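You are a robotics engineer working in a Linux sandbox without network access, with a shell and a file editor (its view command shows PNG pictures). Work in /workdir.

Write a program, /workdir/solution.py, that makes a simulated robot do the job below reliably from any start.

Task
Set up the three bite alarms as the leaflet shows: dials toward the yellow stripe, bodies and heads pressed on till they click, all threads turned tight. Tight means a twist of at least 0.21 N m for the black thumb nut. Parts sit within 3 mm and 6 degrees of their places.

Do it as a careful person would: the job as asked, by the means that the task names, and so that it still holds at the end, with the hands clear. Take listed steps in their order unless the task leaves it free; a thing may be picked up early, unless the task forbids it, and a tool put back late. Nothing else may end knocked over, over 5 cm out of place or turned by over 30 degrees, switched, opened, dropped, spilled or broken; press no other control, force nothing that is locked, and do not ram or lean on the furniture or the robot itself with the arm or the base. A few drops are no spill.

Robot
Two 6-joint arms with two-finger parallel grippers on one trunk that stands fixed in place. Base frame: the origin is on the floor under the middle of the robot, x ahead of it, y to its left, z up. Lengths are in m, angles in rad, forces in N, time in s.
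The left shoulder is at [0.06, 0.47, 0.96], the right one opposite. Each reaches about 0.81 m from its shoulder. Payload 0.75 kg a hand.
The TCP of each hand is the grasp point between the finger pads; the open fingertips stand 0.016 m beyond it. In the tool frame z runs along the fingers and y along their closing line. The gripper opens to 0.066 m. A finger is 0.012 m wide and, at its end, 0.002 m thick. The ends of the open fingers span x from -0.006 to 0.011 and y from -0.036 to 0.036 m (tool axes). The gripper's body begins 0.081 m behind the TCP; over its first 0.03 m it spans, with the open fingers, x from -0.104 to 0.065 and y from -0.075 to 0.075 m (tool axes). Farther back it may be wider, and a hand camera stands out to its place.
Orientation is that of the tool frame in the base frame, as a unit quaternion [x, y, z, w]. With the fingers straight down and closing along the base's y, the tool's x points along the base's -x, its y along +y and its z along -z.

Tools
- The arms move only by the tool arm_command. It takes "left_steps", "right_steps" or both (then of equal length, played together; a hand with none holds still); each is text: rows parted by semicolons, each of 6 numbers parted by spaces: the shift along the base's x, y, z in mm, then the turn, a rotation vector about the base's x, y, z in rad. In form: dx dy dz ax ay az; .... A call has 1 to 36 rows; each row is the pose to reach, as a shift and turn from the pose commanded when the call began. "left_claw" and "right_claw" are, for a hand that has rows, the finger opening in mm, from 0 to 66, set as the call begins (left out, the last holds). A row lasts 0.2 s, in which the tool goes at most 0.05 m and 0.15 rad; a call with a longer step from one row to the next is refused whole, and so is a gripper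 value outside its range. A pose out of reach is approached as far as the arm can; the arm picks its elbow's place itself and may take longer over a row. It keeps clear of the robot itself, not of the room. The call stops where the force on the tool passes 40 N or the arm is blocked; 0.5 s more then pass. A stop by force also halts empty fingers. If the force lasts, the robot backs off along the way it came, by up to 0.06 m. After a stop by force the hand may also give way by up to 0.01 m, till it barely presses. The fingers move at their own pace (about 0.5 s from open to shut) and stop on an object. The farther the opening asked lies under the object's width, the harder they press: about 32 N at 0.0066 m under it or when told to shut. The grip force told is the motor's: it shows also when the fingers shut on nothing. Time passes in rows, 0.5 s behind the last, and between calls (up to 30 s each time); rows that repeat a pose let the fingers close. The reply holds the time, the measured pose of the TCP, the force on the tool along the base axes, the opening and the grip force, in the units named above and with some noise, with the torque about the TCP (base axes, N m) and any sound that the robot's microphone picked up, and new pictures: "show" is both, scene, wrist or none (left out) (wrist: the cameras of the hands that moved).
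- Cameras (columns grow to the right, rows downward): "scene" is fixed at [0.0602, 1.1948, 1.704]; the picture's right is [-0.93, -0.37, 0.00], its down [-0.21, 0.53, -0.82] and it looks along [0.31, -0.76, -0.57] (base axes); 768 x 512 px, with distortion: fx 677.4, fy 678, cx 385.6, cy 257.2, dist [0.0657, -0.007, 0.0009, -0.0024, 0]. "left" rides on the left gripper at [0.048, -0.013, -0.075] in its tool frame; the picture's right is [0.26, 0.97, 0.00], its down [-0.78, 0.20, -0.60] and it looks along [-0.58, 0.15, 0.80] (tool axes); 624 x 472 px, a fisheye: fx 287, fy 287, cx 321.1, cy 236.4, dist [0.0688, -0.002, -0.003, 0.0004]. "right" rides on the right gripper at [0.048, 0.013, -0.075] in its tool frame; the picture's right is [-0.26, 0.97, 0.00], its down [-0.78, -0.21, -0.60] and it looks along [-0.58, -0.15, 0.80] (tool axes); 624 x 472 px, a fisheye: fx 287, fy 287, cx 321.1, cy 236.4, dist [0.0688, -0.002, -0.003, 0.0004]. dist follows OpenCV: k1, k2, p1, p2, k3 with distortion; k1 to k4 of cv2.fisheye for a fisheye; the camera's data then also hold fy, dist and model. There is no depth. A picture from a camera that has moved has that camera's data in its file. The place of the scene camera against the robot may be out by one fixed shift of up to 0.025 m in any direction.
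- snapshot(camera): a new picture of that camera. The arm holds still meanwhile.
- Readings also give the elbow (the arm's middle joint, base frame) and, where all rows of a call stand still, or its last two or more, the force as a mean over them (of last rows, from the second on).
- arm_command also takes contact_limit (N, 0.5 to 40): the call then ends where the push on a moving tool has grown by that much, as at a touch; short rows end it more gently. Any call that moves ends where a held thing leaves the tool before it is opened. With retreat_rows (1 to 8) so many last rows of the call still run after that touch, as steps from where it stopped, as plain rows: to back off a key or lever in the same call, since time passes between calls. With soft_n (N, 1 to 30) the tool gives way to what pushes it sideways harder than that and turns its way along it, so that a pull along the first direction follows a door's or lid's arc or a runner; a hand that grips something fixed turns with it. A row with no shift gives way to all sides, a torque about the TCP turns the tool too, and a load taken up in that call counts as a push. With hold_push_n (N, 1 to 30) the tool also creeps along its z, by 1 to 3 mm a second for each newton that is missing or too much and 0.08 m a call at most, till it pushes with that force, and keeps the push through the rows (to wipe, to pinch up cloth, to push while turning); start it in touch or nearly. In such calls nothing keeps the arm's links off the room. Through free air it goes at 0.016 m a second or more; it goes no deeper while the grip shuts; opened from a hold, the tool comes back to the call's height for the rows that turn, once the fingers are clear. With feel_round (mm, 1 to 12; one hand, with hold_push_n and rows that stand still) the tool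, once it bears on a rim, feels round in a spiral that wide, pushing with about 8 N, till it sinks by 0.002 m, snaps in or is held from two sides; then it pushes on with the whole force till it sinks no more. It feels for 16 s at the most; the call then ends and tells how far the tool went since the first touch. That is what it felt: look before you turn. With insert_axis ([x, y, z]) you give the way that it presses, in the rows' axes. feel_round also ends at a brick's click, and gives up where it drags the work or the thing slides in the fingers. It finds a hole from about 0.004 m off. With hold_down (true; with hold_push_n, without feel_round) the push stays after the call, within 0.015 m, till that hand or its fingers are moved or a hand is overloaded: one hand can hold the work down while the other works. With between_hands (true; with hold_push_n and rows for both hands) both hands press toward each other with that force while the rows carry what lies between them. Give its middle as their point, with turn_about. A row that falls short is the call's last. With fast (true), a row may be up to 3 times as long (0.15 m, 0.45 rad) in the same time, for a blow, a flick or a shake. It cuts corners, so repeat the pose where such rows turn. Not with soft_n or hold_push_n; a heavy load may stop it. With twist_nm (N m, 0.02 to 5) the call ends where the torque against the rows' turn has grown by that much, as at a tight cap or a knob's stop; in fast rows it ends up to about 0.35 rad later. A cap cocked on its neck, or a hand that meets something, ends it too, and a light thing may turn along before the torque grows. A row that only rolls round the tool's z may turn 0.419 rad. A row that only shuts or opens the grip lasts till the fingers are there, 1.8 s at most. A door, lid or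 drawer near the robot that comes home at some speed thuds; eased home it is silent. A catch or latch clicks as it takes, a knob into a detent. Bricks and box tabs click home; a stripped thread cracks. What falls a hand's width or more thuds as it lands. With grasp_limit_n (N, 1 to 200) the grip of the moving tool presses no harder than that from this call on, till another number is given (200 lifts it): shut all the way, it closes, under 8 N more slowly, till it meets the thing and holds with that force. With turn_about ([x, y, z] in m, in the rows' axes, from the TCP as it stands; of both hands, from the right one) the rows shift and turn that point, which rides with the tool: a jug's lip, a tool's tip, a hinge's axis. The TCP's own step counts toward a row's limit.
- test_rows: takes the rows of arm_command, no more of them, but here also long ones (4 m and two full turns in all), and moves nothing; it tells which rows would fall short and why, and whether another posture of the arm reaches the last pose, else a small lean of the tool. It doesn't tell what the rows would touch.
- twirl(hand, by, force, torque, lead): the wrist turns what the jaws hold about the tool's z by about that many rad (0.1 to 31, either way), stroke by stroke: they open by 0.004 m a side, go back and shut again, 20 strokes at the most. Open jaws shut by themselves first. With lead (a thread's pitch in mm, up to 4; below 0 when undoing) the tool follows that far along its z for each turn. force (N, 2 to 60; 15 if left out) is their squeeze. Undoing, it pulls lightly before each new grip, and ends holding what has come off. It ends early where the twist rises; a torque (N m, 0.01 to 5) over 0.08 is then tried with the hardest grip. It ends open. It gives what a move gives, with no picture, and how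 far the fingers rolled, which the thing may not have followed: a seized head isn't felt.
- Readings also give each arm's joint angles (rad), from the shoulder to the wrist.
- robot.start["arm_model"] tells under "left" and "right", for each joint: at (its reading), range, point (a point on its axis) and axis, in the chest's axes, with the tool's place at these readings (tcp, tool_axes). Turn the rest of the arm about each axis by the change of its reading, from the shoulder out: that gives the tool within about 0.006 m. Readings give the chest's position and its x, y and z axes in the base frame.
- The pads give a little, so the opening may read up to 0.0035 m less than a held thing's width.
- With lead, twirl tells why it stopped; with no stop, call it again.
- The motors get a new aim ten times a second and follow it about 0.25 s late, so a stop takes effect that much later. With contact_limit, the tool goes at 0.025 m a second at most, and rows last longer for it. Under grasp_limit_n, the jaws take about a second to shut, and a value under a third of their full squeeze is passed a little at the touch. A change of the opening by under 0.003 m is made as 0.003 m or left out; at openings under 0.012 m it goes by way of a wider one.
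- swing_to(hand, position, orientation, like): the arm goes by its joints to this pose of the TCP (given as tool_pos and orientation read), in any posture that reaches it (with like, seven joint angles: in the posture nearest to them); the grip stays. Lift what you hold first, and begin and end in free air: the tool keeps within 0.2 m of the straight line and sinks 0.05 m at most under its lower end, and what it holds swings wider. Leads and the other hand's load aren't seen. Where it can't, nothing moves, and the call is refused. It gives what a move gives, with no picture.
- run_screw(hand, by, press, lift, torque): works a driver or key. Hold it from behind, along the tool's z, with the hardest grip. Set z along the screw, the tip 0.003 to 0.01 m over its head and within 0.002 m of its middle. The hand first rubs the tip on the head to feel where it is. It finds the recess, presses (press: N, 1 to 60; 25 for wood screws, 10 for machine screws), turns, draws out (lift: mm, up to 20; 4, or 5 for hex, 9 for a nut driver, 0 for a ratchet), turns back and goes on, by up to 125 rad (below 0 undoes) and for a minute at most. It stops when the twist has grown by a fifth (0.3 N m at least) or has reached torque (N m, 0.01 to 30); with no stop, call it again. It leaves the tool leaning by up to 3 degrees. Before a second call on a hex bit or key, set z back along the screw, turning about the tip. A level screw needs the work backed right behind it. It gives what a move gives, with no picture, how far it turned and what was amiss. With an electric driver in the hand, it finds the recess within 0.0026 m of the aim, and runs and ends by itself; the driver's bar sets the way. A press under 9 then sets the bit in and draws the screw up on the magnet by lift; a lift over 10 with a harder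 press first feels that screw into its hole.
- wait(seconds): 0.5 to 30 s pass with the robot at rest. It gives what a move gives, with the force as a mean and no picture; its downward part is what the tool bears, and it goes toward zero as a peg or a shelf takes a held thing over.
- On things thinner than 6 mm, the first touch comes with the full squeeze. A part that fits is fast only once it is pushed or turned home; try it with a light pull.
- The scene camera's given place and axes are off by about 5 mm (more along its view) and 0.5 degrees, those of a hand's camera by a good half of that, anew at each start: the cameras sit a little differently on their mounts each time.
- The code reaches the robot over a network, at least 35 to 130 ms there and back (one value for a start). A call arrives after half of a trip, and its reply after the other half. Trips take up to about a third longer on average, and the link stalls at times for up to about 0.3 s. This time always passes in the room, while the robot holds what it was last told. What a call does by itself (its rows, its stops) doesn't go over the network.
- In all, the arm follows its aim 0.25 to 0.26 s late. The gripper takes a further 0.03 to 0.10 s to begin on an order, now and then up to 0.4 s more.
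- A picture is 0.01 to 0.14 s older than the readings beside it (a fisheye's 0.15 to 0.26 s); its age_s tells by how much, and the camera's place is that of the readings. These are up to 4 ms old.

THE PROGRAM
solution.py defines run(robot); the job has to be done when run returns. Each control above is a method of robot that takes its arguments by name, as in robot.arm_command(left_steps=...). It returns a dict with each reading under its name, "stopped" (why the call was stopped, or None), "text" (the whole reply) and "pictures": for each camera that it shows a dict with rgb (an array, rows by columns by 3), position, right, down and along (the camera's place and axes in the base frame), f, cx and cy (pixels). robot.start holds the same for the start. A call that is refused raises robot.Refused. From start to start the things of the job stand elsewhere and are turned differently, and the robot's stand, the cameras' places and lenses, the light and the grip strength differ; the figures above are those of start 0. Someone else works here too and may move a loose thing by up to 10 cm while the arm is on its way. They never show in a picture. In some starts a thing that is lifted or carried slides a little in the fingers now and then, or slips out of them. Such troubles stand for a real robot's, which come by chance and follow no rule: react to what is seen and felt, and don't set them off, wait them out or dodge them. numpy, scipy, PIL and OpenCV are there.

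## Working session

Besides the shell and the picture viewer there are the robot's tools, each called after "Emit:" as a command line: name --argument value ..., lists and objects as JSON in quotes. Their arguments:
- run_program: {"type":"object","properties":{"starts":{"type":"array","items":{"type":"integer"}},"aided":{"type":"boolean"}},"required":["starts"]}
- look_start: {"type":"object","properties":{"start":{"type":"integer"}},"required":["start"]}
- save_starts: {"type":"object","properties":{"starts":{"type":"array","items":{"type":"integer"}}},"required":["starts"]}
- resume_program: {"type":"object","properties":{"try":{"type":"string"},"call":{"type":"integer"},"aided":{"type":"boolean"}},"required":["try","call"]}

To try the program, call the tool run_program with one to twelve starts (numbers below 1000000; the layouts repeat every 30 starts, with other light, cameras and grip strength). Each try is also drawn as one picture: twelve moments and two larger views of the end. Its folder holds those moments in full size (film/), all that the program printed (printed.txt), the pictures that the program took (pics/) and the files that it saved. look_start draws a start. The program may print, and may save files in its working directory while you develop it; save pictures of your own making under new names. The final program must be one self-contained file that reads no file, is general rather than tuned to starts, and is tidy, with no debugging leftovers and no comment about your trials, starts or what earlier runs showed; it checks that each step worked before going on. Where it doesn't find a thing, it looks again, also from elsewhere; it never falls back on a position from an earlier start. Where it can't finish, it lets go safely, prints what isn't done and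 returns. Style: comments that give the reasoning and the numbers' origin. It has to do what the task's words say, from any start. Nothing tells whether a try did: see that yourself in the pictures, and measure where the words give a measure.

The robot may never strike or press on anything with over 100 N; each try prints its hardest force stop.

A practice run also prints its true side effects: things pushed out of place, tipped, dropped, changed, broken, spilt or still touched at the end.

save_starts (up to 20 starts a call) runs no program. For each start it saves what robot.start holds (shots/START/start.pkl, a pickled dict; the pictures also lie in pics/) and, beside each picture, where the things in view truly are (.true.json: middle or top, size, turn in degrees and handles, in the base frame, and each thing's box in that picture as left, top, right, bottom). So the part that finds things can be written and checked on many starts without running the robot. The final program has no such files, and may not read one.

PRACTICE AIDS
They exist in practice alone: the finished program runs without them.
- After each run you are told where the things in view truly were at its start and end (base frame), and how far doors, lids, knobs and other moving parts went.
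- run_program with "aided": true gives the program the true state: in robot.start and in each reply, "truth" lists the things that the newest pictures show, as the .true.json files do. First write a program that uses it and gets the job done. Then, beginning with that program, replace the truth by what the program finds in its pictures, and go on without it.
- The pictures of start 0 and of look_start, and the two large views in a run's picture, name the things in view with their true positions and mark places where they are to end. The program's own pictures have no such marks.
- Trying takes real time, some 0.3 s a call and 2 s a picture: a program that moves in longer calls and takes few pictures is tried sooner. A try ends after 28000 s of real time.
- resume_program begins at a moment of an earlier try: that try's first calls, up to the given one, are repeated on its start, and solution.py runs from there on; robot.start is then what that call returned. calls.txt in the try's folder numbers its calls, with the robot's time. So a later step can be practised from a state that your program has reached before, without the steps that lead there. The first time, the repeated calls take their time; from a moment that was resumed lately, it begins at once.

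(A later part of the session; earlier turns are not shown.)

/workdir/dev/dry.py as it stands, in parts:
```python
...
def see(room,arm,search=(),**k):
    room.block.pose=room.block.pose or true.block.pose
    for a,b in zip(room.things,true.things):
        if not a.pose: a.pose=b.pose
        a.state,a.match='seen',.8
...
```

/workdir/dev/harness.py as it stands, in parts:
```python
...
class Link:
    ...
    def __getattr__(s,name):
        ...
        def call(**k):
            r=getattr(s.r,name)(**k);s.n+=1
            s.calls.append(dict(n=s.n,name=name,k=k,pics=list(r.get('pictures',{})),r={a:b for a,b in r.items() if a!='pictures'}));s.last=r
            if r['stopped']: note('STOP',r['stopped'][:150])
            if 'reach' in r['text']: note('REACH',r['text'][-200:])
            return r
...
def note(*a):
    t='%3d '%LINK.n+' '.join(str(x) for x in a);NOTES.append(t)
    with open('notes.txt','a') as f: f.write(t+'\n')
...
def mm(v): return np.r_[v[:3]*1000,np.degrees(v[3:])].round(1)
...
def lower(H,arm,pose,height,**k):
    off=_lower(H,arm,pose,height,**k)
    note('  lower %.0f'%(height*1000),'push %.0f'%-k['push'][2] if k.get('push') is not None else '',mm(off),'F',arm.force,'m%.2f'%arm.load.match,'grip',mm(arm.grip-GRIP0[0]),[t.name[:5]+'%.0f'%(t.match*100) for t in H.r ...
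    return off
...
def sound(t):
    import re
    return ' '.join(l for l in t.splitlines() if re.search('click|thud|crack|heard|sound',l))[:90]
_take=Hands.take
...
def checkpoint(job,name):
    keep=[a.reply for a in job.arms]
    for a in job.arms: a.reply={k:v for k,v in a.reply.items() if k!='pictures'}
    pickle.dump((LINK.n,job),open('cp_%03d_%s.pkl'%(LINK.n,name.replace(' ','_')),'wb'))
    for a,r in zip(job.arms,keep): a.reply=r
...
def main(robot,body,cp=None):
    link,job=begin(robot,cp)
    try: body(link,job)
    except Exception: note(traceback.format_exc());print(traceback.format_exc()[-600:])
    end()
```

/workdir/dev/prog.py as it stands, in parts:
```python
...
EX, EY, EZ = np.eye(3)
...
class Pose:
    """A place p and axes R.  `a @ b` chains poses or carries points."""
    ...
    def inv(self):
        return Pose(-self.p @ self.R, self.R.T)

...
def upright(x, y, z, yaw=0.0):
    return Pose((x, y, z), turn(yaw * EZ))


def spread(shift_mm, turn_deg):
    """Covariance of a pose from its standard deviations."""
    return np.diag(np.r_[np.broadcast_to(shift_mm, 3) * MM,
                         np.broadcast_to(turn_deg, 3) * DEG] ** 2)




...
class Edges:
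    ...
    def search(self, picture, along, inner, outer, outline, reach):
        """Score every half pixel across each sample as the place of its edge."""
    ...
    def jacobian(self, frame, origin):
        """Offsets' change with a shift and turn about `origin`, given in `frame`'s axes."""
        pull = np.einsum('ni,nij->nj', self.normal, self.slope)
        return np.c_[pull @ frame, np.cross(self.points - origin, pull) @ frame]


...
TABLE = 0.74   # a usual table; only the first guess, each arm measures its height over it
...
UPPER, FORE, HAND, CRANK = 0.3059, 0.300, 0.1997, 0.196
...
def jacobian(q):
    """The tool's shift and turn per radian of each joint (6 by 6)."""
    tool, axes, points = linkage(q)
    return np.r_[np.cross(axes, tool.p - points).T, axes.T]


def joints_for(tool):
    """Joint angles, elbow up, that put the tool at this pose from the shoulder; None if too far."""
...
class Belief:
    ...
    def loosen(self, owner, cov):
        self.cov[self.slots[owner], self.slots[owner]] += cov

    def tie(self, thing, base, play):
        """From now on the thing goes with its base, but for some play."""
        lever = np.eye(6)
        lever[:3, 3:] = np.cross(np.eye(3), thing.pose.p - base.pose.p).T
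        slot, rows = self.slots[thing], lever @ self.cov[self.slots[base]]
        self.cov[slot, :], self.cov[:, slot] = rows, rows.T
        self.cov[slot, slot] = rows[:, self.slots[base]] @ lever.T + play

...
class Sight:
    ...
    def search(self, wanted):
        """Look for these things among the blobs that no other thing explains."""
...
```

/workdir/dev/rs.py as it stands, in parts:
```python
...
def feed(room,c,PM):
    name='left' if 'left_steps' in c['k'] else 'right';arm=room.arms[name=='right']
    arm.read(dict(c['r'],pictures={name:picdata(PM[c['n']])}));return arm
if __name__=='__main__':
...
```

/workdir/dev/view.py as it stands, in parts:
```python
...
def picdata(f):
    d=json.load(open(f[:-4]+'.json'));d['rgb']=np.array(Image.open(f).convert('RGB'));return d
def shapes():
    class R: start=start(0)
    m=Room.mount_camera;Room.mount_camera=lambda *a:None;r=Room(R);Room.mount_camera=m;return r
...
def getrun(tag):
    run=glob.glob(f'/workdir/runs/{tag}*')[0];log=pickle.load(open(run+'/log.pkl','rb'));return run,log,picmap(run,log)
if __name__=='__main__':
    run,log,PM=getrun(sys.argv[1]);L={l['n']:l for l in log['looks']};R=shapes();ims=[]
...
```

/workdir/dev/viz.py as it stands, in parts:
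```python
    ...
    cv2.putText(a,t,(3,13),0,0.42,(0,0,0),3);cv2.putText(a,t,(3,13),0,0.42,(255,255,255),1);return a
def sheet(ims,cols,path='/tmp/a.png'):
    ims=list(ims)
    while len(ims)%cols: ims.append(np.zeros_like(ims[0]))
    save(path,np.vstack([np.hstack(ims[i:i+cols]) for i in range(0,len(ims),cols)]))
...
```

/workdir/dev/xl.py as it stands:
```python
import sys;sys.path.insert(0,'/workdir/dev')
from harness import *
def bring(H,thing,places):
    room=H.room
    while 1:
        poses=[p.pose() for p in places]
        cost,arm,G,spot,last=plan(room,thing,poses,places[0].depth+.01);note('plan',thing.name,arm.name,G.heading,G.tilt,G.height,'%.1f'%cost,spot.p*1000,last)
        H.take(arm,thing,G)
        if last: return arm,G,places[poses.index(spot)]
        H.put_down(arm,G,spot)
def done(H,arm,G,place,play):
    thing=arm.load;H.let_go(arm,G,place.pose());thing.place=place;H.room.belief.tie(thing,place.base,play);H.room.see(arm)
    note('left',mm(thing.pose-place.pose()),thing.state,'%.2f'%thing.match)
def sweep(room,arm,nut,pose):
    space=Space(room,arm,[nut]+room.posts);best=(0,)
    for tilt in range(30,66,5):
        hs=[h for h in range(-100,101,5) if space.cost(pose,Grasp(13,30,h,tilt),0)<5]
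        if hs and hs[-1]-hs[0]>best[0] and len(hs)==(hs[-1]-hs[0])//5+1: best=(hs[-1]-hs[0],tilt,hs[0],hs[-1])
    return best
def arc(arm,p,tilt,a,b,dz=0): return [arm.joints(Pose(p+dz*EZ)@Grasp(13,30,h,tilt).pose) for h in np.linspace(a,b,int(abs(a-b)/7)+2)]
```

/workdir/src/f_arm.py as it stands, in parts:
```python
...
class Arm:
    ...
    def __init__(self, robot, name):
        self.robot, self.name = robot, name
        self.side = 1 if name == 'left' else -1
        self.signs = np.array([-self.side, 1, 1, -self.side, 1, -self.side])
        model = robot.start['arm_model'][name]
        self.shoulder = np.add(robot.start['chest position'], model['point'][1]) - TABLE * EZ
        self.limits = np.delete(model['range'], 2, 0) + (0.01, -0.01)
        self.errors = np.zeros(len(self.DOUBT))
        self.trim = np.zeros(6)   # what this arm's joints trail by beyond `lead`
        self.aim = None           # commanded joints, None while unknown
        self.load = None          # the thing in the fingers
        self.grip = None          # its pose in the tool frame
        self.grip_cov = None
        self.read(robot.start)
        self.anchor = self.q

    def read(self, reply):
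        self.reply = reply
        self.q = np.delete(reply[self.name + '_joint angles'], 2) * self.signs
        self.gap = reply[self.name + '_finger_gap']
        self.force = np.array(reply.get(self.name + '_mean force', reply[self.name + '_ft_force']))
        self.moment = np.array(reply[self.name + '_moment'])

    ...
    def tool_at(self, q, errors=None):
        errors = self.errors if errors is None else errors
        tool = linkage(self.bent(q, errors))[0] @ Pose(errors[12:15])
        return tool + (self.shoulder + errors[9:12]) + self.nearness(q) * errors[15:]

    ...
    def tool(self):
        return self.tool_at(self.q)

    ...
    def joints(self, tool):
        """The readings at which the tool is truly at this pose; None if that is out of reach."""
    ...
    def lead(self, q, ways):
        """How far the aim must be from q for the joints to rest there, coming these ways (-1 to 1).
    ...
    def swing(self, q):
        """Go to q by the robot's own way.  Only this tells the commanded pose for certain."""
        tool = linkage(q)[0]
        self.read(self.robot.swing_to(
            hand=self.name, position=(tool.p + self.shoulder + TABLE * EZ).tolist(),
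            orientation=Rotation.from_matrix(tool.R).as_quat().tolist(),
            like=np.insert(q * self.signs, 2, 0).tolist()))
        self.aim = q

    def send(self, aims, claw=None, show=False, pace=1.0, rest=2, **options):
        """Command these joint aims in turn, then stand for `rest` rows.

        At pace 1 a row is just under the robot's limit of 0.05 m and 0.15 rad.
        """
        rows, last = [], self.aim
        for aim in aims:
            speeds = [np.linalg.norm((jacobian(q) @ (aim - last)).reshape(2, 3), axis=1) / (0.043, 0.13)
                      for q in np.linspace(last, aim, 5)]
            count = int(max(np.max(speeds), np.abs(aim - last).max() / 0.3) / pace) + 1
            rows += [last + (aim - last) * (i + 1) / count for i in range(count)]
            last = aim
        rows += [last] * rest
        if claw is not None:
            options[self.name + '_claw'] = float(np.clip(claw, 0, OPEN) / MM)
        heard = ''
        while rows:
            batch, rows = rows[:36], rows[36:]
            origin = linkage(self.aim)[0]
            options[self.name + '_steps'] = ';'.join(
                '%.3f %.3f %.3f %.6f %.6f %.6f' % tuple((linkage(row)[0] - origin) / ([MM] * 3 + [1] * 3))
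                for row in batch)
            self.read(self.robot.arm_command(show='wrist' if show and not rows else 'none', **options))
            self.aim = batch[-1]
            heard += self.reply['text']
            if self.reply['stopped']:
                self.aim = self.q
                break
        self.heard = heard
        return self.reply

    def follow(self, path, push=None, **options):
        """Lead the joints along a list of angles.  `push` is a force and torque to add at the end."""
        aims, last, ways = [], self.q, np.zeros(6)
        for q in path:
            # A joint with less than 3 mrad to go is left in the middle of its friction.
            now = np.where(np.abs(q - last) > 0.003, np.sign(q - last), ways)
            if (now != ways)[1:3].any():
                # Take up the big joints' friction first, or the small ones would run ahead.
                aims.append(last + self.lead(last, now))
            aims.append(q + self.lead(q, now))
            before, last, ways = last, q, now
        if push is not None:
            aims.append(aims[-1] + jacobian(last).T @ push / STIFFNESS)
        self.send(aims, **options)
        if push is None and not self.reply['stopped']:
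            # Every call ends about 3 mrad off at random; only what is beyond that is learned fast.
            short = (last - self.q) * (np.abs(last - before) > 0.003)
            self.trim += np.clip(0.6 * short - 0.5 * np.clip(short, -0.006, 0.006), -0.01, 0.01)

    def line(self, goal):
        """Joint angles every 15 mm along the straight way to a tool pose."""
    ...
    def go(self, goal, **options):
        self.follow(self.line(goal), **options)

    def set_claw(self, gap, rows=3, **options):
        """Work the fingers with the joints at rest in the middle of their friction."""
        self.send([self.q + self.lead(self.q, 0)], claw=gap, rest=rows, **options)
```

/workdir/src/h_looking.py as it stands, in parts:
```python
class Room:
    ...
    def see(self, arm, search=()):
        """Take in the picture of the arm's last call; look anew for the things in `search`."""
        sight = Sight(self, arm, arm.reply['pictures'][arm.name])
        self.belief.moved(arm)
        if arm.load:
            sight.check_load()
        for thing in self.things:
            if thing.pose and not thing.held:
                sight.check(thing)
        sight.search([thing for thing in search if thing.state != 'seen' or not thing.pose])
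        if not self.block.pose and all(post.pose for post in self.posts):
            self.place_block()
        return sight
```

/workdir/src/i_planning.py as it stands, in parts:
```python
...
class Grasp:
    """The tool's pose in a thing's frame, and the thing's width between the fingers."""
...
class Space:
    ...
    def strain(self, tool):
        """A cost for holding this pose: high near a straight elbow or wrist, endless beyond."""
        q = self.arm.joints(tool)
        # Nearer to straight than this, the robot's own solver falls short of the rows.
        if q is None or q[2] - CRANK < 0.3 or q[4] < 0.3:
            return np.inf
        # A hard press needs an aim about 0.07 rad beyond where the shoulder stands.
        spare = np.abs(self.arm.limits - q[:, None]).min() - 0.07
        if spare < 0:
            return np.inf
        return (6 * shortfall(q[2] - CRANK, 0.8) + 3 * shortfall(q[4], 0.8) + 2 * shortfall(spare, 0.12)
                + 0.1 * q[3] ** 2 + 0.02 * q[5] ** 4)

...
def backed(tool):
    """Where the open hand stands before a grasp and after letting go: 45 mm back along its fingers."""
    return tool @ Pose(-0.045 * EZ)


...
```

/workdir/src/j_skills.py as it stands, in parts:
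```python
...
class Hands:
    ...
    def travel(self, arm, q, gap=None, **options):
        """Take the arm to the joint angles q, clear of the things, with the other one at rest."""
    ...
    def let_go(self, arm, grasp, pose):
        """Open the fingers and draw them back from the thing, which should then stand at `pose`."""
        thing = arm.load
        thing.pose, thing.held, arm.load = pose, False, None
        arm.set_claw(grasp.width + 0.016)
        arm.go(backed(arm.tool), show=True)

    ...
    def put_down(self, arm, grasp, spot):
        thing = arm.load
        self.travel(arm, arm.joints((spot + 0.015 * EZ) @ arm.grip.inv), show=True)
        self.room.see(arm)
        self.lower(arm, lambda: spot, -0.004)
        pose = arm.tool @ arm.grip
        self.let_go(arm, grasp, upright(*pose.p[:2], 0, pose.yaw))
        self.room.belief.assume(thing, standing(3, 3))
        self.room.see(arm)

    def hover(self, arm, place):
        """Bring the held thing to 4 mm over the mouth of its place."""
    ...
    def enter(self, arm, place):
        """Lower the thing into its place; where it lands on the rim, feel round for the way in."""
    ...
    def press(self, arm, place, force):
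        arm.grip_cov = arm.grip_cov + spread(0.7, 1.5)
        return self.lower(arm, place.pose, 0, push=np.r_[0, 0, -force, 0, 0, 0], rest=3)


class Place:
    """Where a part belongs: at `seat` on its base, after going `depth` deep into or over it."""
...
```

```bash
cd /workdir && d=$(ls -d runs/* | tail -1); cut -c1-220 $d/notes.txt; ls $d
```

```text
147 0 [-0.4 -0.4  1.4] post yaw -0.8 12s 13/0/280
151 1 [-0.4 -0.4  1.2] post yaw -0.8 12s 17/-2/280
155 2 [-0.5 -0.5  0.7] post yaw -0.9 12s 79/-24/283
164 3 [-0.4 -0.5  0.7] post yaw -1.0 20s 32/-13/285 66/-21/283 24/-5/283 38/-9/288 59/-18/280 46/-11/275
170 STOP stopped in row 9 (left hand): the held thing left the tool; the commanded pose is now the measured one
173 4 [-0.5 -0.5  0.4] post yaw -1.0 21s 40/-17/288 50/-15/280 39/-16/275 46/-2/250 -13/0/0 10/-4/0
174 REACH -0.0281, -0.4477, 1.2519]
left joints allow a turn about the tool's z of: [4.363, -1.745]
chest position: [-0.0002, -0.0, 0.9602]
chest axes: [[1.0, 0.0, 0.0002], [0.0, 1.0, 0.0], [-0.0002, 0.0, 1.0]]
182 5 [-0.4 -0.5  0.7] post yaw -1.1 20s 15/2/0 14/-0/0 7/3/0 8/4/0 12/3/0 12/3/0
191 6 [-0.5 -0.5  0.9] post yaw -1.1 20s 43/-4/280 37/-9/288 43/-11/280 43/-10/288 49/-15/280 43/-4/275
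200 7 [-0.4 -0.5  0.7] post yaw -1.1 20s 56/-15/288 49/-3/280 37/-9/288 54/-16/283 44/-2/275 46/-0/255
201 plan green body left 0 55 52 2.1 [590.3  52.1 123.1] True
209   took green body gap 43.5 [-2.8 -2.3 -1.6  1.   1.2 -2.7] m0.65
212   lower 19  [ 9.4 -4.5 47.2 -2.6 -4.5  0.9] F [ 1.1 -2.6  2.5] m0.62 grip [-2.8 -2.2 -1.5  1.   1.2 -2.7] ['bar61', 'nut74'] 
213   lower 19  [ 7.4 -4.  38.7 -2.2 -3.6  0.8] F [-4.3  4.8  0.4] m0.61 grip [-2.8 -2.2 -1.5  1.   1.2 -2.7] ['bar67', 'nut77'] 
214   lower 19  [ 5.3 -2.7 29.1 -1.1 -2.4  0.7] F [-10.6  13.9  -0.9] m0.62 grip [-2.8 -2.2 -1.5  1.   1.2 -2.7] ['bar67', 'post89', 'nut83'] 
215   lower 5 push -0 [ 6.4 -5.  16.4 -1.4 -2.7  0.3] F [ 1.  -2.4  2.4] m0.62 grip [-2.9 -2.2 -1.5  1.2  0.9 -2.5] ['bar68', 'post91', 'nut83'] 
216   lower 18  [ 5.7 -3.6 33.9 -1.8 -2.5  0.3] F [ 0.2  0.2 -5.9] m0.62 grip [-2.8 -2.2 -1.5  1.2  1.1 -2.5] ['bar68', 'nut83'] 
218   lower 18  [ 2.6 -3.8 31.1 -1.4 -1.8  0.2] F [  9.8 -12.7  -3.4] m0.62 grip [-2.7 -2.  -1.7  0.8  1.2 -2.4] ['bar67', 'post90', 'nut81'] 
220   lower 0 push 5 [ 1.2 -0.1  1.2 -0.3 -0.3  0.7] F [ 10.6 -13.5  -0.4] m0.61 grip [-2.5 -1.7 -2.2  0.2  2.  -2.6] ['bar62', 'post96', 'nut86'] 
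221   lower 0 push 10 [ 1.5 -0.1  1.  -0.3 -0.6  0.4] F [ 4.9 -6.5  2.6] m0.61 grip [-2.5 -1.6 -2.3  0.2  2.  -2.5] ['bar62', 'post95', 'nut86'] 
222   lower 0 push 15 [ 1.3 -0.2  0.9 -0.5 -0.3  0.7] F [0.  0.8 8.9] m0.60 grip [-2.4 -1.6 -2.3  0.1  2.2 -2.6] ['bar63', 'post95', 'nut86'] 
223   lower 0 push 20 [ 1.  -0.1  1.  -0.6 -0.4  0.4] F [ 7.9 -9.9 10.2] m0.58 grip [-2.4 -1.5 -2.4  0.1  2.2 -2.4] ['bar63', 'post96', 'nut83'] 
224   lower 0 push 25 [ 1.4 -0.2  0.4 -0.7 -0.4  0.3] F [-6.6  8.7 16.1] m0.58 grip [-2.4 -1.6 -2.5  0.4  2.3 -2.3] ['bar63', 'post95', 'nut88'] heard: snap
224 .0
right_joint angles: [-0.243, -0.497, 0.0, 2.178, 0.054, 1.285, -0.258]
right_elbow: [-0.0281, -0.4477, 1.2519]
left joints allow a turn about the tool's z of: [4.538, -1.571]
chest position: [-0.0003, -0.0, 0.9602]
chest axes: [[1.0, 0.0, 0.0003], [0.0, 1.0, 0.0], [-0.0003, 0.0, 1.0]]
heard: snap
226 left [1.3 0.2 0.1 0.  0.1 0.2] seen 0.65
226 plan battery right 180 10 38 6.6 [ 330. -100.    0.] False
231   took battery gap 25.5 [ 0.7  0.2 -1.  -0.2 -0.5  0.2] m0.74
233   lower -4  [-1.7  0.9  1.1  0.5  0.7 -0.1] F [-0.1 -0.8 19.5] m0.73 grip [ 0.3  0.1 -1.1 -0.1 -1.   0.2] [] 
235 plan battery left 0 60 38 3.1 [592.3  51.8 161.2] True
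237 REACH ]
right_elbow: [-0.0251, -0.4489, 1.2531]
left joints allow a turn about the tool's z of: [0.0, 0.0]
chest position: [0.0, -0.0, 0.9602]
chest axes: [[1.0, 0.0, 0.0], [0.0, 1.0, 0.0], [0.0, 0.0, 1.0]]
238 REACH ht_elbow: [-0.0251, -0.4489, 1.2531]
left joints allow a turn about the tool's z of: [0.524, -0.873]
chest position: [0.0, -0.0, 0.9602]
chest axes: [[1.0, 0.0, 0.0], [0.0, 1.0, 0.0], [0.0, 0.0, 1.0]]
239 REACH ht_elbow: [-0.0251, -0.4489, 1.2531]
left joints allow a turn about the tool's z of: [1.396, -0.873]
chest position: [0.0, -0.0, 0.9602]
chest axes: [[1.0, 0.0, 0.0], [0.0, 1.0, 0.0], [0.0, 0.0, 1.0]]
240 REACH ight_elbow: [-0.0251, -0.4489, 1.2531]
left joints allow a turn about the tool's z of: [0.0, -0.873]
chest position: [0.0, -0.0, 0.9602]
chest axes: [[1.0, 0.0, 0.0], [0.0, 1.0, 0.0], [0.0, 0.0, 1.0]]
241 REACH ht_elbow: [-0.0251, -0.4489, 1.2531]
left joints allow a turn about the tool's z of: [1.396, -0.873]
chest position: [0.0, -0.0, 0.9602]
chest axes: [[1.0, 0.0, 0.0], [0.0, 1.0, 0.0], [0.0, 0.0, 1.0]]
244 Traceback (most recent call last):
  File "/workdir/dev/harness.py", line 73, in main
    try: body(link,job)
         ~~~~^^^^^^^^^^
  File "solution.py", line 26, in body
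    arm,G,place=bring(H,T,[Place(B,upright(0,0,.038),28)])
                ~~~~~^^^^^^^^^^^^^^^^^^^^^^^^^^^^^^^^^^^^^
  File "/workdir/dev/xl.py", line 8, in bring
    H.take(arm,thing,G)
    ~~~~~~^^^^^^^^^^^^^
  File "/workdir/dev/harness.py", line 46, in take
    GRIP0[0]=grasp.pose.inv;_take(H,arm,thing,grasp);note('  took',thing.name,'gap %.1f'%(arm.gap*1000),mm(arm.grip-grasp.pose.inv),'m%.2f'%thing.match)
                            ~~~~~^^^^^^^^^^^^^^^^^^^
  File "/workdir/dev/prog.py", line 1448, in take
    raise Trouble('the fingers missed the %s' % thing.name)
prog.Trouble: the fingers missed the battery

calls.txt
cp_201_turned.pkl
cp_214_hover.pkl
cp_226_body.pkl
film
film.png
log.pkl
notes.txt
pics
printed.txt
solution.py
```

```bash
cd /workdir && python - <<'E'
import sys;sys.path.insert(0,'dev')
from view import *
run,log,PM=getrun('015')
R=shapes()
for c in log['calls']:
    if c['n'] in (169,170,171,172,173,174,175,176,235,236,237,238,239,240):
        r=c['r'];h='left' if 'left_steps' in c['k'] else 'right'
        print(c['n'],len(c['k'][h+'_steps'].split(';')),np.array(r[h+'_joint angles']),[l for l in r['text'].splitlines() if not l.startswith(('left','right','chest','clock'))], c['k'][h+'_steps'].split(';')[-1])
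E
```

```text
169 9 [ 0.54  0.72  0.    1.2   0.29  0.64 -0.5 ] [] 1.035 2.244 -27.789 0.049876 0.033298 -0.340010
170 9 [ 0.49  0.79  0.    1.03  0.52  0.87 -0.98] ['stopped in row 9 (left hand): the held thing left the tool; the commanded pose is now the measured one'] 0.730 1.658 -2.023 0.019213 0.006986 -0.342136
171 9 [ 0.43  0.95  0.    0.71  0.56  1.23 -1.24] [] 7.631 14.195 -1.768 0.033206 0.005461 -0.329914
172 2 [ 0.43  0.95  0.    0.67  0.57  1.24 -1.23] [] 1.731 -3.384 30.750 -0.029727 -0.032935 0.003054
173 24 [ 0.78  1.18  0.    0.25 -0.65  1.52  1.3 ] [] -3.778 -3.586 -21.218 -0.130484 0.017718 2.077436
174 3 [ 0.79  1.18  0.    0.28 -0.66  1.5   1.32] [] 3.574 -1.473 33.279 -0.007666 -0.029261 0.008275
175 8 [ 0.75  0.82  0.    0.98 -0.64  0.97  1.2 ] [] -3.551 0.045 -6.239 -0.006473 -0.001206 -0.374108
176 9 [ 0.7   0.71  0.    1.2  -0.53  0.69  0.84] [] -1.545 1.070 -1.100 0.030279 -0.011987 -0.345811
235 7 [ 0.85  0.56  0.    1.56  0.22  1.07 -1.87] [] 10.317 -1.040 54.934 0.023572 -0.014863 0.001841
236 22 [-0.23 -0.48  0.    2.18  0.04  1.27 -0.25] [] -38.603 -425.409 171.375 0.029331 0.062392 -2.607042
237 32 [ 1.44  0.87  0.    1.44 -1.51  0.82  2.16] [] -23.386 -618.810 -210.754 -0.254137 -0.791516 -0.399050
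238 6 [ 1.41  0.93  0.    1.36 -1.49  0.8   2.11] [] 28.683 -20.851 -18.088 0.003624 0.008212 -0.021743
239 5 [ 1.41  0.93  0.    1.36 -1.48  0.82  2.11] [] 4.212 -1.079 -3.313 0.001062 -0.003013 0.001196
240 5 [ 1.41  0.94  0.    1.36 -1.46  0.85  2.12] [] 3.084 -1.402 -2.560 0.001348 -0.006758 -0.002707
```

```bash
cd /workdir && python - <<'E'
import sys;sys.path.insert(0,'dev')
from view import *
run,log,PM=getrun('015')
for c in log['calls']:
    L=[l for l in c['r']['text'].splitlines() if 'reach' in l]
    if L: print(c['n'],L[0][:330])
for f in ('013_start0/cp_143_turned','015_start0/cp_201_turned','015_start0/cp_214_hover','015_start0/cp_226_body'):
    n,H=pickle.load(open(f'runs/{f}.pkl','rb'));a=H.arms[0];print(n,a.trim*1000,(a.aim-a.q)*1000,H.arms[1].trim*1000)
E
```

```text
174 left hand out of reach, approached as far as the arm can: row 1 (row 1: joint 2 at its end (1 is at the shoulder); short by 0.034 m and 0.035 rad)
237 left hand out of reach, approached as far as the arm can: row 30 (row 30: the arm would meet the robot's body; short by 0.007 m and 0.017 rad)
238 left hand out of reach, approached as far as the arm can: row 3 (row 3: the arm would meet the robot's body; short by 0.006 m and 0.017 rad)
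239 left hand out of reach, approached as far as the arm can: row 3 (row 3: the arm would meet the robot's body; short by 0.008 m and 0.035 rad)
240 left hand out of reach, approached as far as the arm can: row 3 (row 3: the arm would meet the robot's body; short by 0.008 m and 0.035 rad)
241 left hand out of reach, approached as far as the arm can: row 3 (row 3: the arm would meet the robot's body; short by 0.012 m and 0.052 rad)
143 [-0.32  1.08 -8.68 -1.84  5.19 -0.36] [ -3.44  -3.93 -20.65   8.28   4.55  -5.57] [-0.67  1.98 -3.25  5.11  4.84 -4.66]
201 [  1.26 -11.07  -6.22 -12.34   2.29  -8.75] [ -2.52 -73.15 -17.37  -3.59   2.94  -7.45] [-0.67  1.98 -3.25  5.11  4.84 -4.66]
214 [  2.84 -31.01 -18.8    7.66 -18.24 -28.75] [  7.22 -31.82 -23.99 -23.32 -15.28  14.58] [-0.67  1.98 -3.25  5.11  4.84 -4.66]
226 [  3.26 -19.55 -18.3  -22.34 -10.98   1.25] [  2.49 -80.43 -12.71 -29.16 -14.39  27.28] [-0.67  1.98 -3.25  5.11  4.84 -4.66]
```

```bash
cd /workdir && cat > dev/lag.py <<'E'
import sys;sys.path.insert(0,'/workdir/dev')
from view import *
R=shapes();A={a.name:a for a in R.arms}
def data(tags,cp=None):
    out=[];cmd={};q0={}
    for tag,first,last in tags:
        run,log,PM=getrun(tag)
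        for c in log['calls']:
            if not first<=c['n']<=last: continue
            k,r=c['k'],c['r']
            h=k.get('hand') or ('left' if 'left_steps' in k else 'right');a=A[h]
            q=np.delete(r[h+'_joint angles'],2)*a.signs
            if c['name']=='swing_to': cmd[h]=Pose(np.array(k['position'])-a.shoulder-TABLE*EZ,Rotation.from_quat(k['orientation']).as_matrix())
            elif c['name']=='arm_command':
                rows=np.array([list(map(float,x.split())) for x in k[h+'_steps'].split(';')])*([1e-3]*3+[1]*3)
                aims=np.array([joints_for(cmd[h])]+[joints_for(cmd[h]+x) for x in rows]);cmd[h]=cmd[h]+rows[-1]
                F=np.array(r.get(h+'_mean force',r[h+'_ft_force']))
                out.append(dict(tag=tag,n=c['n'],h=h,aims=aims,q0=q0[h],q=q,F=F,gap=r[h+'_finger_gap'],grip=r[h+'_grasp_force']))
            q0[h]=q
    return out
if __name__=='__main__':
    D=data([('010',0,99)])+data([('011',0,16),('012',17,65),('013',66,143)])
    import matplotlib;matplotlib.use('Agg');import matplotlib.pyplot as plt
    fig,ax=plt.subplots(2,3,figsize=(15,8));ax=ax.ravel()
    for d in D:
        if d['tag']=='013' and d['grip']>5 or d['F'][2]>6.5: continue
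        a=A[d['h']];q=d['q0'].copy();last=np.zeros(6)
        for aim in d['aims'][1:]:
            n=np.clip(q,aim-a.lead(q,1),aim-a.lead(q,-1));m=n-q;last=np.where(m*last>0,last+m,np.where(m!=0,m,last));q=n
        res=(d['q']-q)*1000
        for j in range(6): ax[j].plot(np.arcsinh(last[j]*1000/3),res[j],'.',color='rb'[d['h']=='left'])
    for j in range(6): ax[j].grid();ax[j].set_ylim(-22,22);ax[j].set_title('j%d'%j)
    plt.tight_layout();plt.savefig('/tmp/a.png',dpi=80)
E
python dev/lag.py
```

```text
Traceback (most recent call last):
  File "/workdir/dev/lag.py", line 23, in <module>
    import matplotlib;matplotlib.use('Agg');import matplotlib.pyplot as plt
    ^^^^^^^^^^^^^^^^^
ModuleNotFoundError: No module named 'matplotlib'
```

View /tmp/a.png

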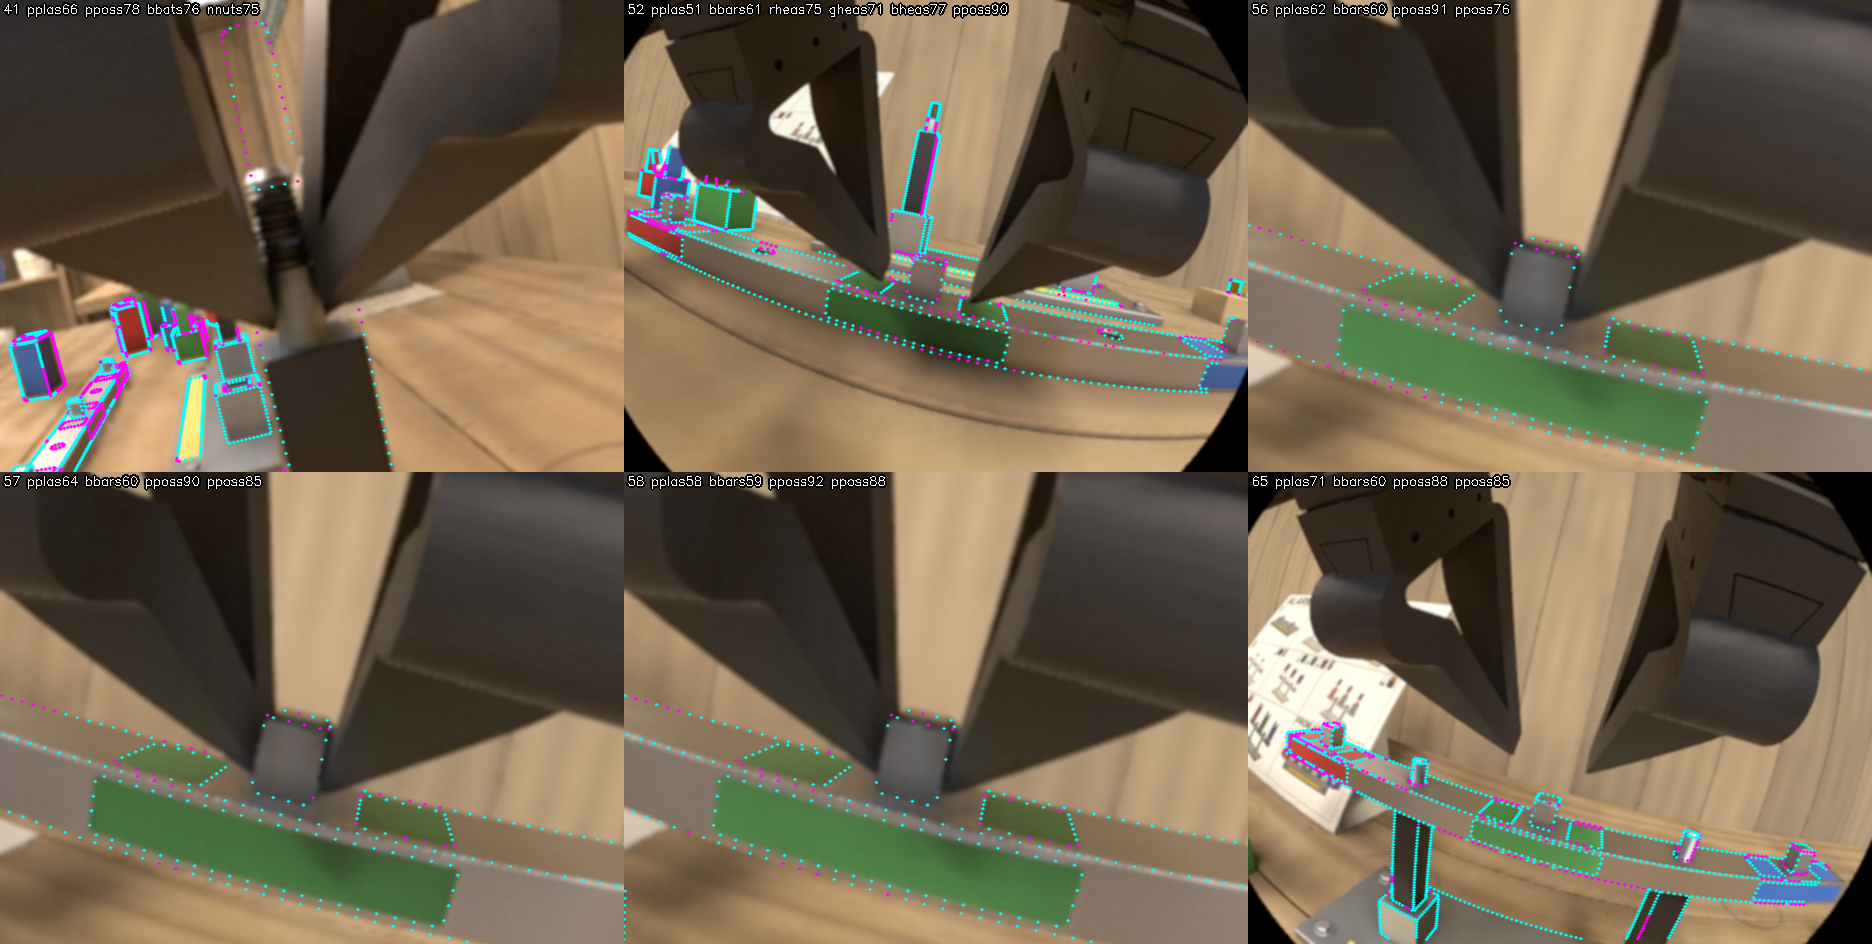

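```bash
cd /workdir && python - <<'E'
s=open('dev/lag.py').read()
s=s[:s.index("    import matplotlib")]+'''    T=[]
    for d in D:
        if d['tag']=='013' and d['grip']>5 or d['F'][2]>6.5: continue
        a=A[d['h']];q=d['q0'].copy();last=np.zeros(6)
        for aim in d['aims'][1:]:
            n=np.clip(q,aim-a.lead(q,1),aim-a.lead(q,-1));m=n-q;last=np.where(m*last>0,last+m,np.where(m!=0,m,last));q=n
        T.append(np.r_[last*1000,(d['q']-q)*1000,d['h']=='left',d['q'],(d['q']-q)@jacobian(q).T*1000])
    T=np.array(T);print(len(T),'cart sd',T[:,19:].std(0))
    B=[-1e4,-60,-15,-4,-1e-9,1e-9,4,15,60,1e4]
    for j in range(6):
      for h in (1,0):
        print(j,'LR'[1-h],' | '.join('%5.1f±%3.1f %2d'%(x.mean(),x.std(),len(x)) if len(x) else ' '*12 for x in (T[(T[:,j]>a)&(T[:,j]<=b)&(T[:,12]==h),6+j] for a,b in zip(B,B[1:]))))
'''
open('dev/lag.py','w').write(s)
E
python dev/lag.py
```

```text
160 cart sd [1.04 0.88 2.47 3.79 4.55 3.88]
0 L  -0.3±2.9 27 |   0.8±1.1  6 |              |  -1.2±0.2  2 |   0.2±0.9 28 |   0.0±0.8  9 |              |  -0.7±1.2  4 |  -1.9±3.5 15
0 R   1.1±2.9 12 |   0.5±0.0  1 |  -0.3±0.4  4 |              |   0.0±0.8 28 |  -0.9±0.0  1 |   2.5±2.2  3 |  -0.4±0.9  6 |  -0.7±2.3 14
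1 L  -0.2±4.2 19 |              |   6.8±4.0  3 |              |   1.0±1.8 23 |  -0.6±3.3  2 |   3.3±6.1  6 |   2.0±5.9  5 |   2.2±5.6 33
1 R  -2.2±3.1 21 |   3.9±0.0  1 |   0.9±2.1  4 |              |   0.5±1.6 15 |              |   1.3±10.5  5 |   0.4±6.5  9 |  -2.5±5.1 14
2 L  -1.9±10.5 30 |   0.1±1.0  2 |  -3.0±3.8  5 |   7.2±5.2  2 |  -0.3±8.4 17 |   2.8±1.6  3 |   4.9±2.6  4 |   0.4±6.5 10 |  -0.2±3.8 18
2 R   1.1±10.2 14 |  -3.7±4.9  6 |  -1.7±6.2  6 |  -1.0±4.5  2 |   0.5±3.2 11 |  -0.2±15.4  2 |   6.7±3.3  4 |  -0.9±4.2  4 |   6.1±7.6 20
3 L  -1.8±5.7 15 |  -5.5±5.3  4 |   1.0±2.8  6 |   2.9±0.0  1 |  -0.0±2.5 19 |   1.2±2.3  4 |   2.4±5.0  8 |   0.9±3.8  9 |   1.7±3.6 25
3 R   0.4±3.6 12 |   0.3±7.0 12 |  -0.7±6.3  8 |  -3.0±5.8  3 |   0.1±2.4  8 |  -0.5±5.7  3 |  -1.6±2.7  3 |   1.9±2.4  3 |   0.5±3.8 17
4 L   0.5±5.9 18 |  -0.7±4.9  8 |  -4.0±1.4  3 |  -4.1±0.0  1 |  -0.0±5.9 19 |  -4.8±3.8  4 |  -1.5±5.8  3 |  -0.8±3.2  6 |  -1.6±5.5 29
4 R  -2.0±6.1 15 |  -0.6±3.0  5 |  -3.2±4.9  6 |  -7.4±0.0  1 |   0.0±2.5  6 |  -0.2±1.2  8 |  -5.3±2.1  3 |  -4.4±2.4 10 |  -1.8±5.3 15
5 L   1.4±6.8 28 |  -1.3±3.4  8 |   0.0±5.1  8 |  -3.3±3.8 13 |  -0.3±2.3  9 |              |   1.9±0.8  5 |   8.7±6.1  3 |   4.5±7.6 17
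5 R  -2.9±6.3 15 |  -3.4±0.8  4 |  -0.9±1.8  4 |  -1.3±1.3  2 |  -2.1±6.5 11 |   5.6±3.0  4 |   1.4±2.1  4 |  -1.6±8.6  9 |  -1.2±6.3 16
```

```bash
cd /workdir && python - <<'E'
s=open('src/f_arm.py').read()
s=s.replace('''        for aim in aims:
            speeds''','''        for aim in np.clip(aims, *self.limits.T):
            speeds''')
s=s.replace('''        heard = ''
        while rows:''','''        self.heard, self.stopped = '', None
        while rows and not self.stopped:''')
s=s[:s.index("            self.aim = batch[-1]")]+'''            self.aim, self.stopped, pictures = batch[-1], self.reply['stopped'], self.reply['pictures']
            self.heard += ''.join(line for line in self.reply['text'].splitlines() if line.startswith('heard'))
            if self.stopped or 'out of reach' in self.reply['text']:
                # The robot has changed the commanded pose, and rows count from there.
                self.stopped = self.stopped or 'out of reach'
                self.swing(self.q + self.lead(self.q, 0))
                if show:
                    pictures = self.robot.snapshot(camera=self.name)['pictures']
            self.picture = pictures.get(self.name)

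'''+s[s.index("    def follow("):]
s=s.replace('''        if push is None and not self.reply['stopped']:
            # Every call ends about 3 mrad off at random; only what is beyond that is learned fast.
            short = (last - self.q) * (np.abs(last - before) > 0.003)
            self.trim += np.clip(0.6 * short - 0.5 * np.clip(short, -0.006, 0.006), -0.01, 0.01)
''','''        if push is None and not self.stopped:
            # Every call ends about 5 mrad off at random, so the trim is learned slowly.
            short = np.clip(last - self.q, -0.012, 0.012) * (np.abs(last - before) > 0.003)
            self.trim = np.clip(self.trim + 0.15 * short, -0.015, 0.015)
''')
s=s.replace('''        self.aim = None           # commanded joints, None while unknown
''','''        self.aim = None           # commanded joints
        self.heard = self.stopped = self.picture = None   # of the last move
''')
open('src/f_arm.py','w').write(s)
s=open('src/h_looking.py').read()
s=s.replace("arm.reply['pictures'][arm.name])\n        self.belief.moved","arm.picture)\n        self.belief.moved")
open('src/h_looking.py','w').write(s)
s=open('src/i_planning.py').read()
s=s.replace('''        if spare < 0:
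''','''        # A wrist nearer than 0.22 m brings the gripper's body against the robot's own.
        if spare < 0 or (tool @ (0, 0, -HAND))[0] < 0.22:
''')
open('src/i_planning.py','w').write(s)
s=open('src/j_skills.py').read()
s=s.replace("self.lower(arm, lambda: spot, -0.004)","self.lower(arm, lambda: spot, -0.004, push=np.zeros(6))")
open('src/j_skills.py','w').write(s)
s=open('dev/harness.py').read()
s=s.replace("if 'reach' in r['text']: note('REACH',r['text'][-200:])","[note('REACH',l[-110:]) for l in r['text'].splitlines() if 'out of reach' in l]")
s=s.replace("""    import re
    return ' '.join(l for l in t.splitlines() if re.search('click|thud|crack|heard|sound',l))[:90]""","    return t")
s=s.replace("""    for a in job.arms: a.reply={k:v""","""    for a in job.arms: a.picture=None;a.reply={k:v""")
open('dev/harness.py','w').write(s)
s=open('dev/rs.py').read()
s=s.replace("arm.read(dict(c['r'],pictures={name:picdata(PM[c['n']])}));","arm.read(c['r']);arm.picture=picdata(PM[c['n']]);")
open('dev/rs.py','w').write(s)
E
cat > dev/x5.py <<'E'
import sys;sys.path.insert(0,'/workdir/dev')
from xl import *
def body(link,H):
    room=H.room;B=room.bodies['green']
    for a in room.arms: a.trim*=0;a.swing(a.q+a.lead(a.q,0))
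    post=min(room.posts,key=lambda t:t.pose.p[1]);nut=min(room.nuts,key=lambda t:t.pose.p[2])
    T=min(room.batteries,key=lambda t:t.pose.p[0])
    arm,G,place=bring(H,T,[Place(B,upright(0,0,.038),28)])
    H.hover(arm,place);checkpoint(H,'hover');H.enter(arm,place);H.press(arm,place,0)
    H.let_go(arm,G,B.pose@upright(0,0,.02));room.belief.tie(T,B,spread((.5,.5,6),1));room.see(arm);note('battery',mm(B.pose.inv@T.pose-Pose()),T.state,T.match,arm.heard);checkpoint(H,'battery')
    arm,G,place=bring(H,nut,[Place(post,upright(0,0,.114,k*np.pi/6),14) for k in range(12)])
    H.hover(arm,place);H.lower(arm,place.pose,.007,push=np.r_[0,0,-3,0,0,0])
    pose=arm.tool@arm.grip;H.let_go(arm,G,Pose(np.r_[place.pose().p[:2],pose.p[2]]));room.belief.tie(nut,post,spread((.5,.5,3),1));room.see(arm);checkpoint(H,'on')
    _,tilt,lo,hi=sweep(room,arm,nut,Pose(place.pose().p+.004*EZ));note(tilt,lo,hi)
    H.travel(arm,arm.joints(backed(Pose(nut.pose.p)@Grasp(13,30,hi,tilt).pose)),.046)
    arm.go(Pose(nut.pose.p)@Grasp(13,30,hi,tilt).pose,show=True);room.see(arm);n=0
    for k in range(45):
        arm.set_claw(0,1);g=arm.gap;t0=arm.reply['clock']
        arm.follow(arc(arm,nut.pose.p,tilt,hi,lo,-.001),push=np.zeros(6),twist_nm=.3)
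        h=np.degrees(np.arctan2(*arm.tool.R[1::-1,2]));r=link.calls[-2 if arm.stopped else -1]['r']
        a='gap %.1f %.1f'%(g*1000,arm.gap*1000),'h%.0f'%h,'Mz %.2f'%r[arm.name+'_moment'][2],arm.heard;n+=bool(arm.stopped)
        arm.set_claw(.044,1);room.belief.loosen(nut,spread((.1,.1,1),.1))
        arm.follow(arc(arm,nut.pose.p,tilt,h,hi),show=True);room.see(arm)
        note(k,mm(nut.pose-place.pose())[2],'%.0fs'%(arm.reply['clock']-t0),*a)
        if n>=3 and (nut.pose-place.pose())[2]<.002: break
    arm.go(backed(arm.tool),show=True);room.see(arm);nut.place=place
    checkpoint(H,'turned')
def run(robot): main(robot,body,'/workdir/runs/015_start0/cp_226_body.pkl')
E
python dev/build.py; cp dev/x5.py solution.py; python dev/dry.py 0 cp; grep -v lower /tmp/dry/notes.txt | head -12 | cut -c1-150
```

```text
dry: 4s cpu, 632s robot
228 plan battery right 180 10 38 6.8 [ 430. -100.    0.] False
233   took battery gap 25.2 [-0.2  0.  -0.1  0.  -0.  -0. ] m0.80
237 plan battery left 0 60 38 3.4 [592.3  51.8 161.2] True
242   took battery gap 25.2 [-0.2  0.  -0.   0.  -0.   0. ] m0.80
248 battery [ 0.  0. 20.  0.  0.  0.] seen 0.8 
248 plan nut right 75 50 12.5 2.4 [590.7 -19.2 121.9] True
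253   took nut gap 29.0 [-0.  0. -0. -0. -0.  0.] m0.80
258 45 0 80
264 0 0.6 10s gap 0.0 0.0 h0 Mz -0.02 
268 1 0.6 10s gap 0.0 0.0 h0 Mz -0.02 
272 2 0.6 10s gap 0.0 0.0 h0 Mz -0.02 
276 3 0.6 10s gap 0.0 0.0 h0 Mz -0.02 
```

Emit:
resume_program --try "015_start0" --call 226

```text
start 0: the program ran to its end; ended at 782 s after 25 calls; force stops 0; side effects: bz cell0 is still touched; picture: runs/016_start0/film.png
truly, at the start (base frame, m): square post middle [0.61, -0.218, 0.81], turned -90.0 degrees; square post middle [0.61, -0.282, 0.81], turned -90.0 degrees; buzz bar middle [0.456, 0.081, 0.754], turned -90.0 degrees; alarm battery middle [0.384, -0.256, 0.764], turned -110.0 degrees; alarm battery middle [0.646, -0.279, 0.764], turned -81.0 degrees; alarm battery middle [0.617, -0.39, 0.764], turned -111.0 degrees; black thumb nut middle [0.34, -0.107, 0.748], turned -102.0 degrees; black thumb nut middle [0.529, -0.26, 0.748], turned -106.0 degrees; red alarm body middle [0.459, 0.381, 0.773], turned -72.0 degrees; red alarm head middle [0.577, 0.453, 0.77], turned -70.0 degrees; green alarm body middle [0.469, 0.481, 0.773], turned -116.0 degrees; green alarm head middle [0.541, 0.275, 0.77], turned -89.0 degrees; blue alarm body middle [0.372, 0.25, 0.773], turned -97.0 degrees; blue alarm head middle [0.531, 0.347, 0.77], turned -122.0 degrees
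truly, at the end (base frame, m): square post middle [0.59, 0.12, 0.812], turned -3.0 degrees; square post middle [0.59, -0.02, 0.812], turned -180.0 degrees; buzz bar middle [0.59, 0.051, 0.862], turned -90.0 degrees; alarm battery middle [0.595, 0.051, 0.949], turned 88.0 degrees; alarm battery middle [0.646, -0.279, 0.764], turned -81.0 degrees; alarm battery middle [0.617, -0.39, 0.764], turned -111.0 degrees; black thumb nut middle [0.591, 0.12, 0.87], turned -153.0 degrees; black thumb nut middle [0.529, -0.26, 0.748], turned -106.0 degrees; red alarm body middle [0.459, 0.381, 0.773], turned -72.0 degrees; red alarm head middle [0.577, 0.453, 0.77], turned -70.0 degrees; green alarm body middle [0.591, 0.051, 0.895], turned -90.0 degrees; green alarm head middle [0.541, 0.275, 0.77], turned -89.0 degrees; blue alarm body middle [0.372, 0.25, 0.773], turned -97.0 degrees; blue alarm head middle [0.531, 0.347, 0.77], turned -122.0 degrees
Traceback (most recent call last):
  File "/workdir/dev/harness.py", line 72, in main
    try: body(link,job)
         ~~~~^^^^^^^^^^
  File "solution.py", line 9, in body
    H.hover(arm,place);checkpoint(H,'hover');H.enter(arm,place);H.press(arm,place,0)
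                                             ~~~~~~~^^^^^^^^^^^
  File "/workdir/dev/prog.py", line 1509, in enter
    raise Trouble('the %s does not go in' % arm.load.name)
prog.Trouble: the battery does not go in
```

```bash
cd /workdir; d=$(ls -d runs/* | tail -1); cut -c1-170 $d/notes.txt; ls $d
```

```text
228 plan battery right 180 10 38 6.8 [ 430. -100.    0.] False
233   took battery gap 25.5 [ 0.2  0.3 -1.6 -0.3 -0.4  0.1] m0.75
235   lower -4 push -0 [-3.7  0.5 -0.6  0.5  1.3 -0.2] F [ 3.   1.9 15.7] m0.75 grip [-0.9  0.1 -1.9 -0.2 -2.   0.3] ['plate92'] 
237 plan battery left 0 60 38 3.3 [592.2  51.9 161.2] True
242   took battery gap 25.5 [-2.7  0.7  0.6 -2.2 -6.2 -0.3] m0.83
244   lower 33  [ 1.2 -1.  40.2 -0.3 -0.8  0.4] F [ 5.3 -7.4  2.2] m0.78 grip [-2.7  0.8  0.5 -2.7 -6.7 -0.4] ['bar74', 'green59', 'nut59'] 
245   lower 19 push -0 [ 3.3 -1.1 31.1 -0.2 -1.7  0.1] F [ 6.4 -9.  13.9] m0.75 grip [-2.8  0.8  0.5 -2.8 -7.  -0.4] ['bar68', 'green66', 'nut63'] 
246   lower 32  [ 0.7 -2.1 33.2 -0.2 -0.4 -0.4] F [-7.1  8.  -4.3] m0.75 grip [-2.9  0.8  0.5 -2.9 -7.1 -0.5] ['bar73', 'green62', 'nut66'] 
248   lower 32  [ 2.7  0.3 34.6  0.1 -0.5  0.2] F [-6.6  8.9 -3.9] m0.80 grip [-2.8  0.9  0.2 -3.4 -7.1 -0.6] ['bar72', 'green60', 'nut62'] 
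250   lower 32  [ 3.1  1.2 32.6  0.1 -0.5 -0.2] F [-10.2  12.6   0.4] m0.80 grip [-2.9  0.9  0.2 -3.5 -7.2 -0.5] ['bar75', 'green63', 'nut59'] 
251 Traceback (most recent call last):
  File "/workdir/dev/harness.py", line 72, in main
    try: body(link,job)
         ~~~~^^^^^^^^^^
  File "solution.py", line 9, in body
    H.hover(arm,place);checkpoint(H,'hover');H.enter(arm,place);H.press(arm,place,0)
                                             ~~~~~~~^^^^^^^^^^^
  File "/workdir/dev/prog.py", line 1509, in enter
    raise Trouble('the %s does not go in' % arm.load.name)
prog.Trouble: the battery does not go in

calls.txt
cp_244_hover.pkl
film
film.png
log.pkl
notes.txt
pics
printed.txt
solution.py
```

```bash
cd /workdir && python dev/view.py 016 240:c 242:c 244:c 245:c 245:rc 251:c
```

```text
(no output)
```

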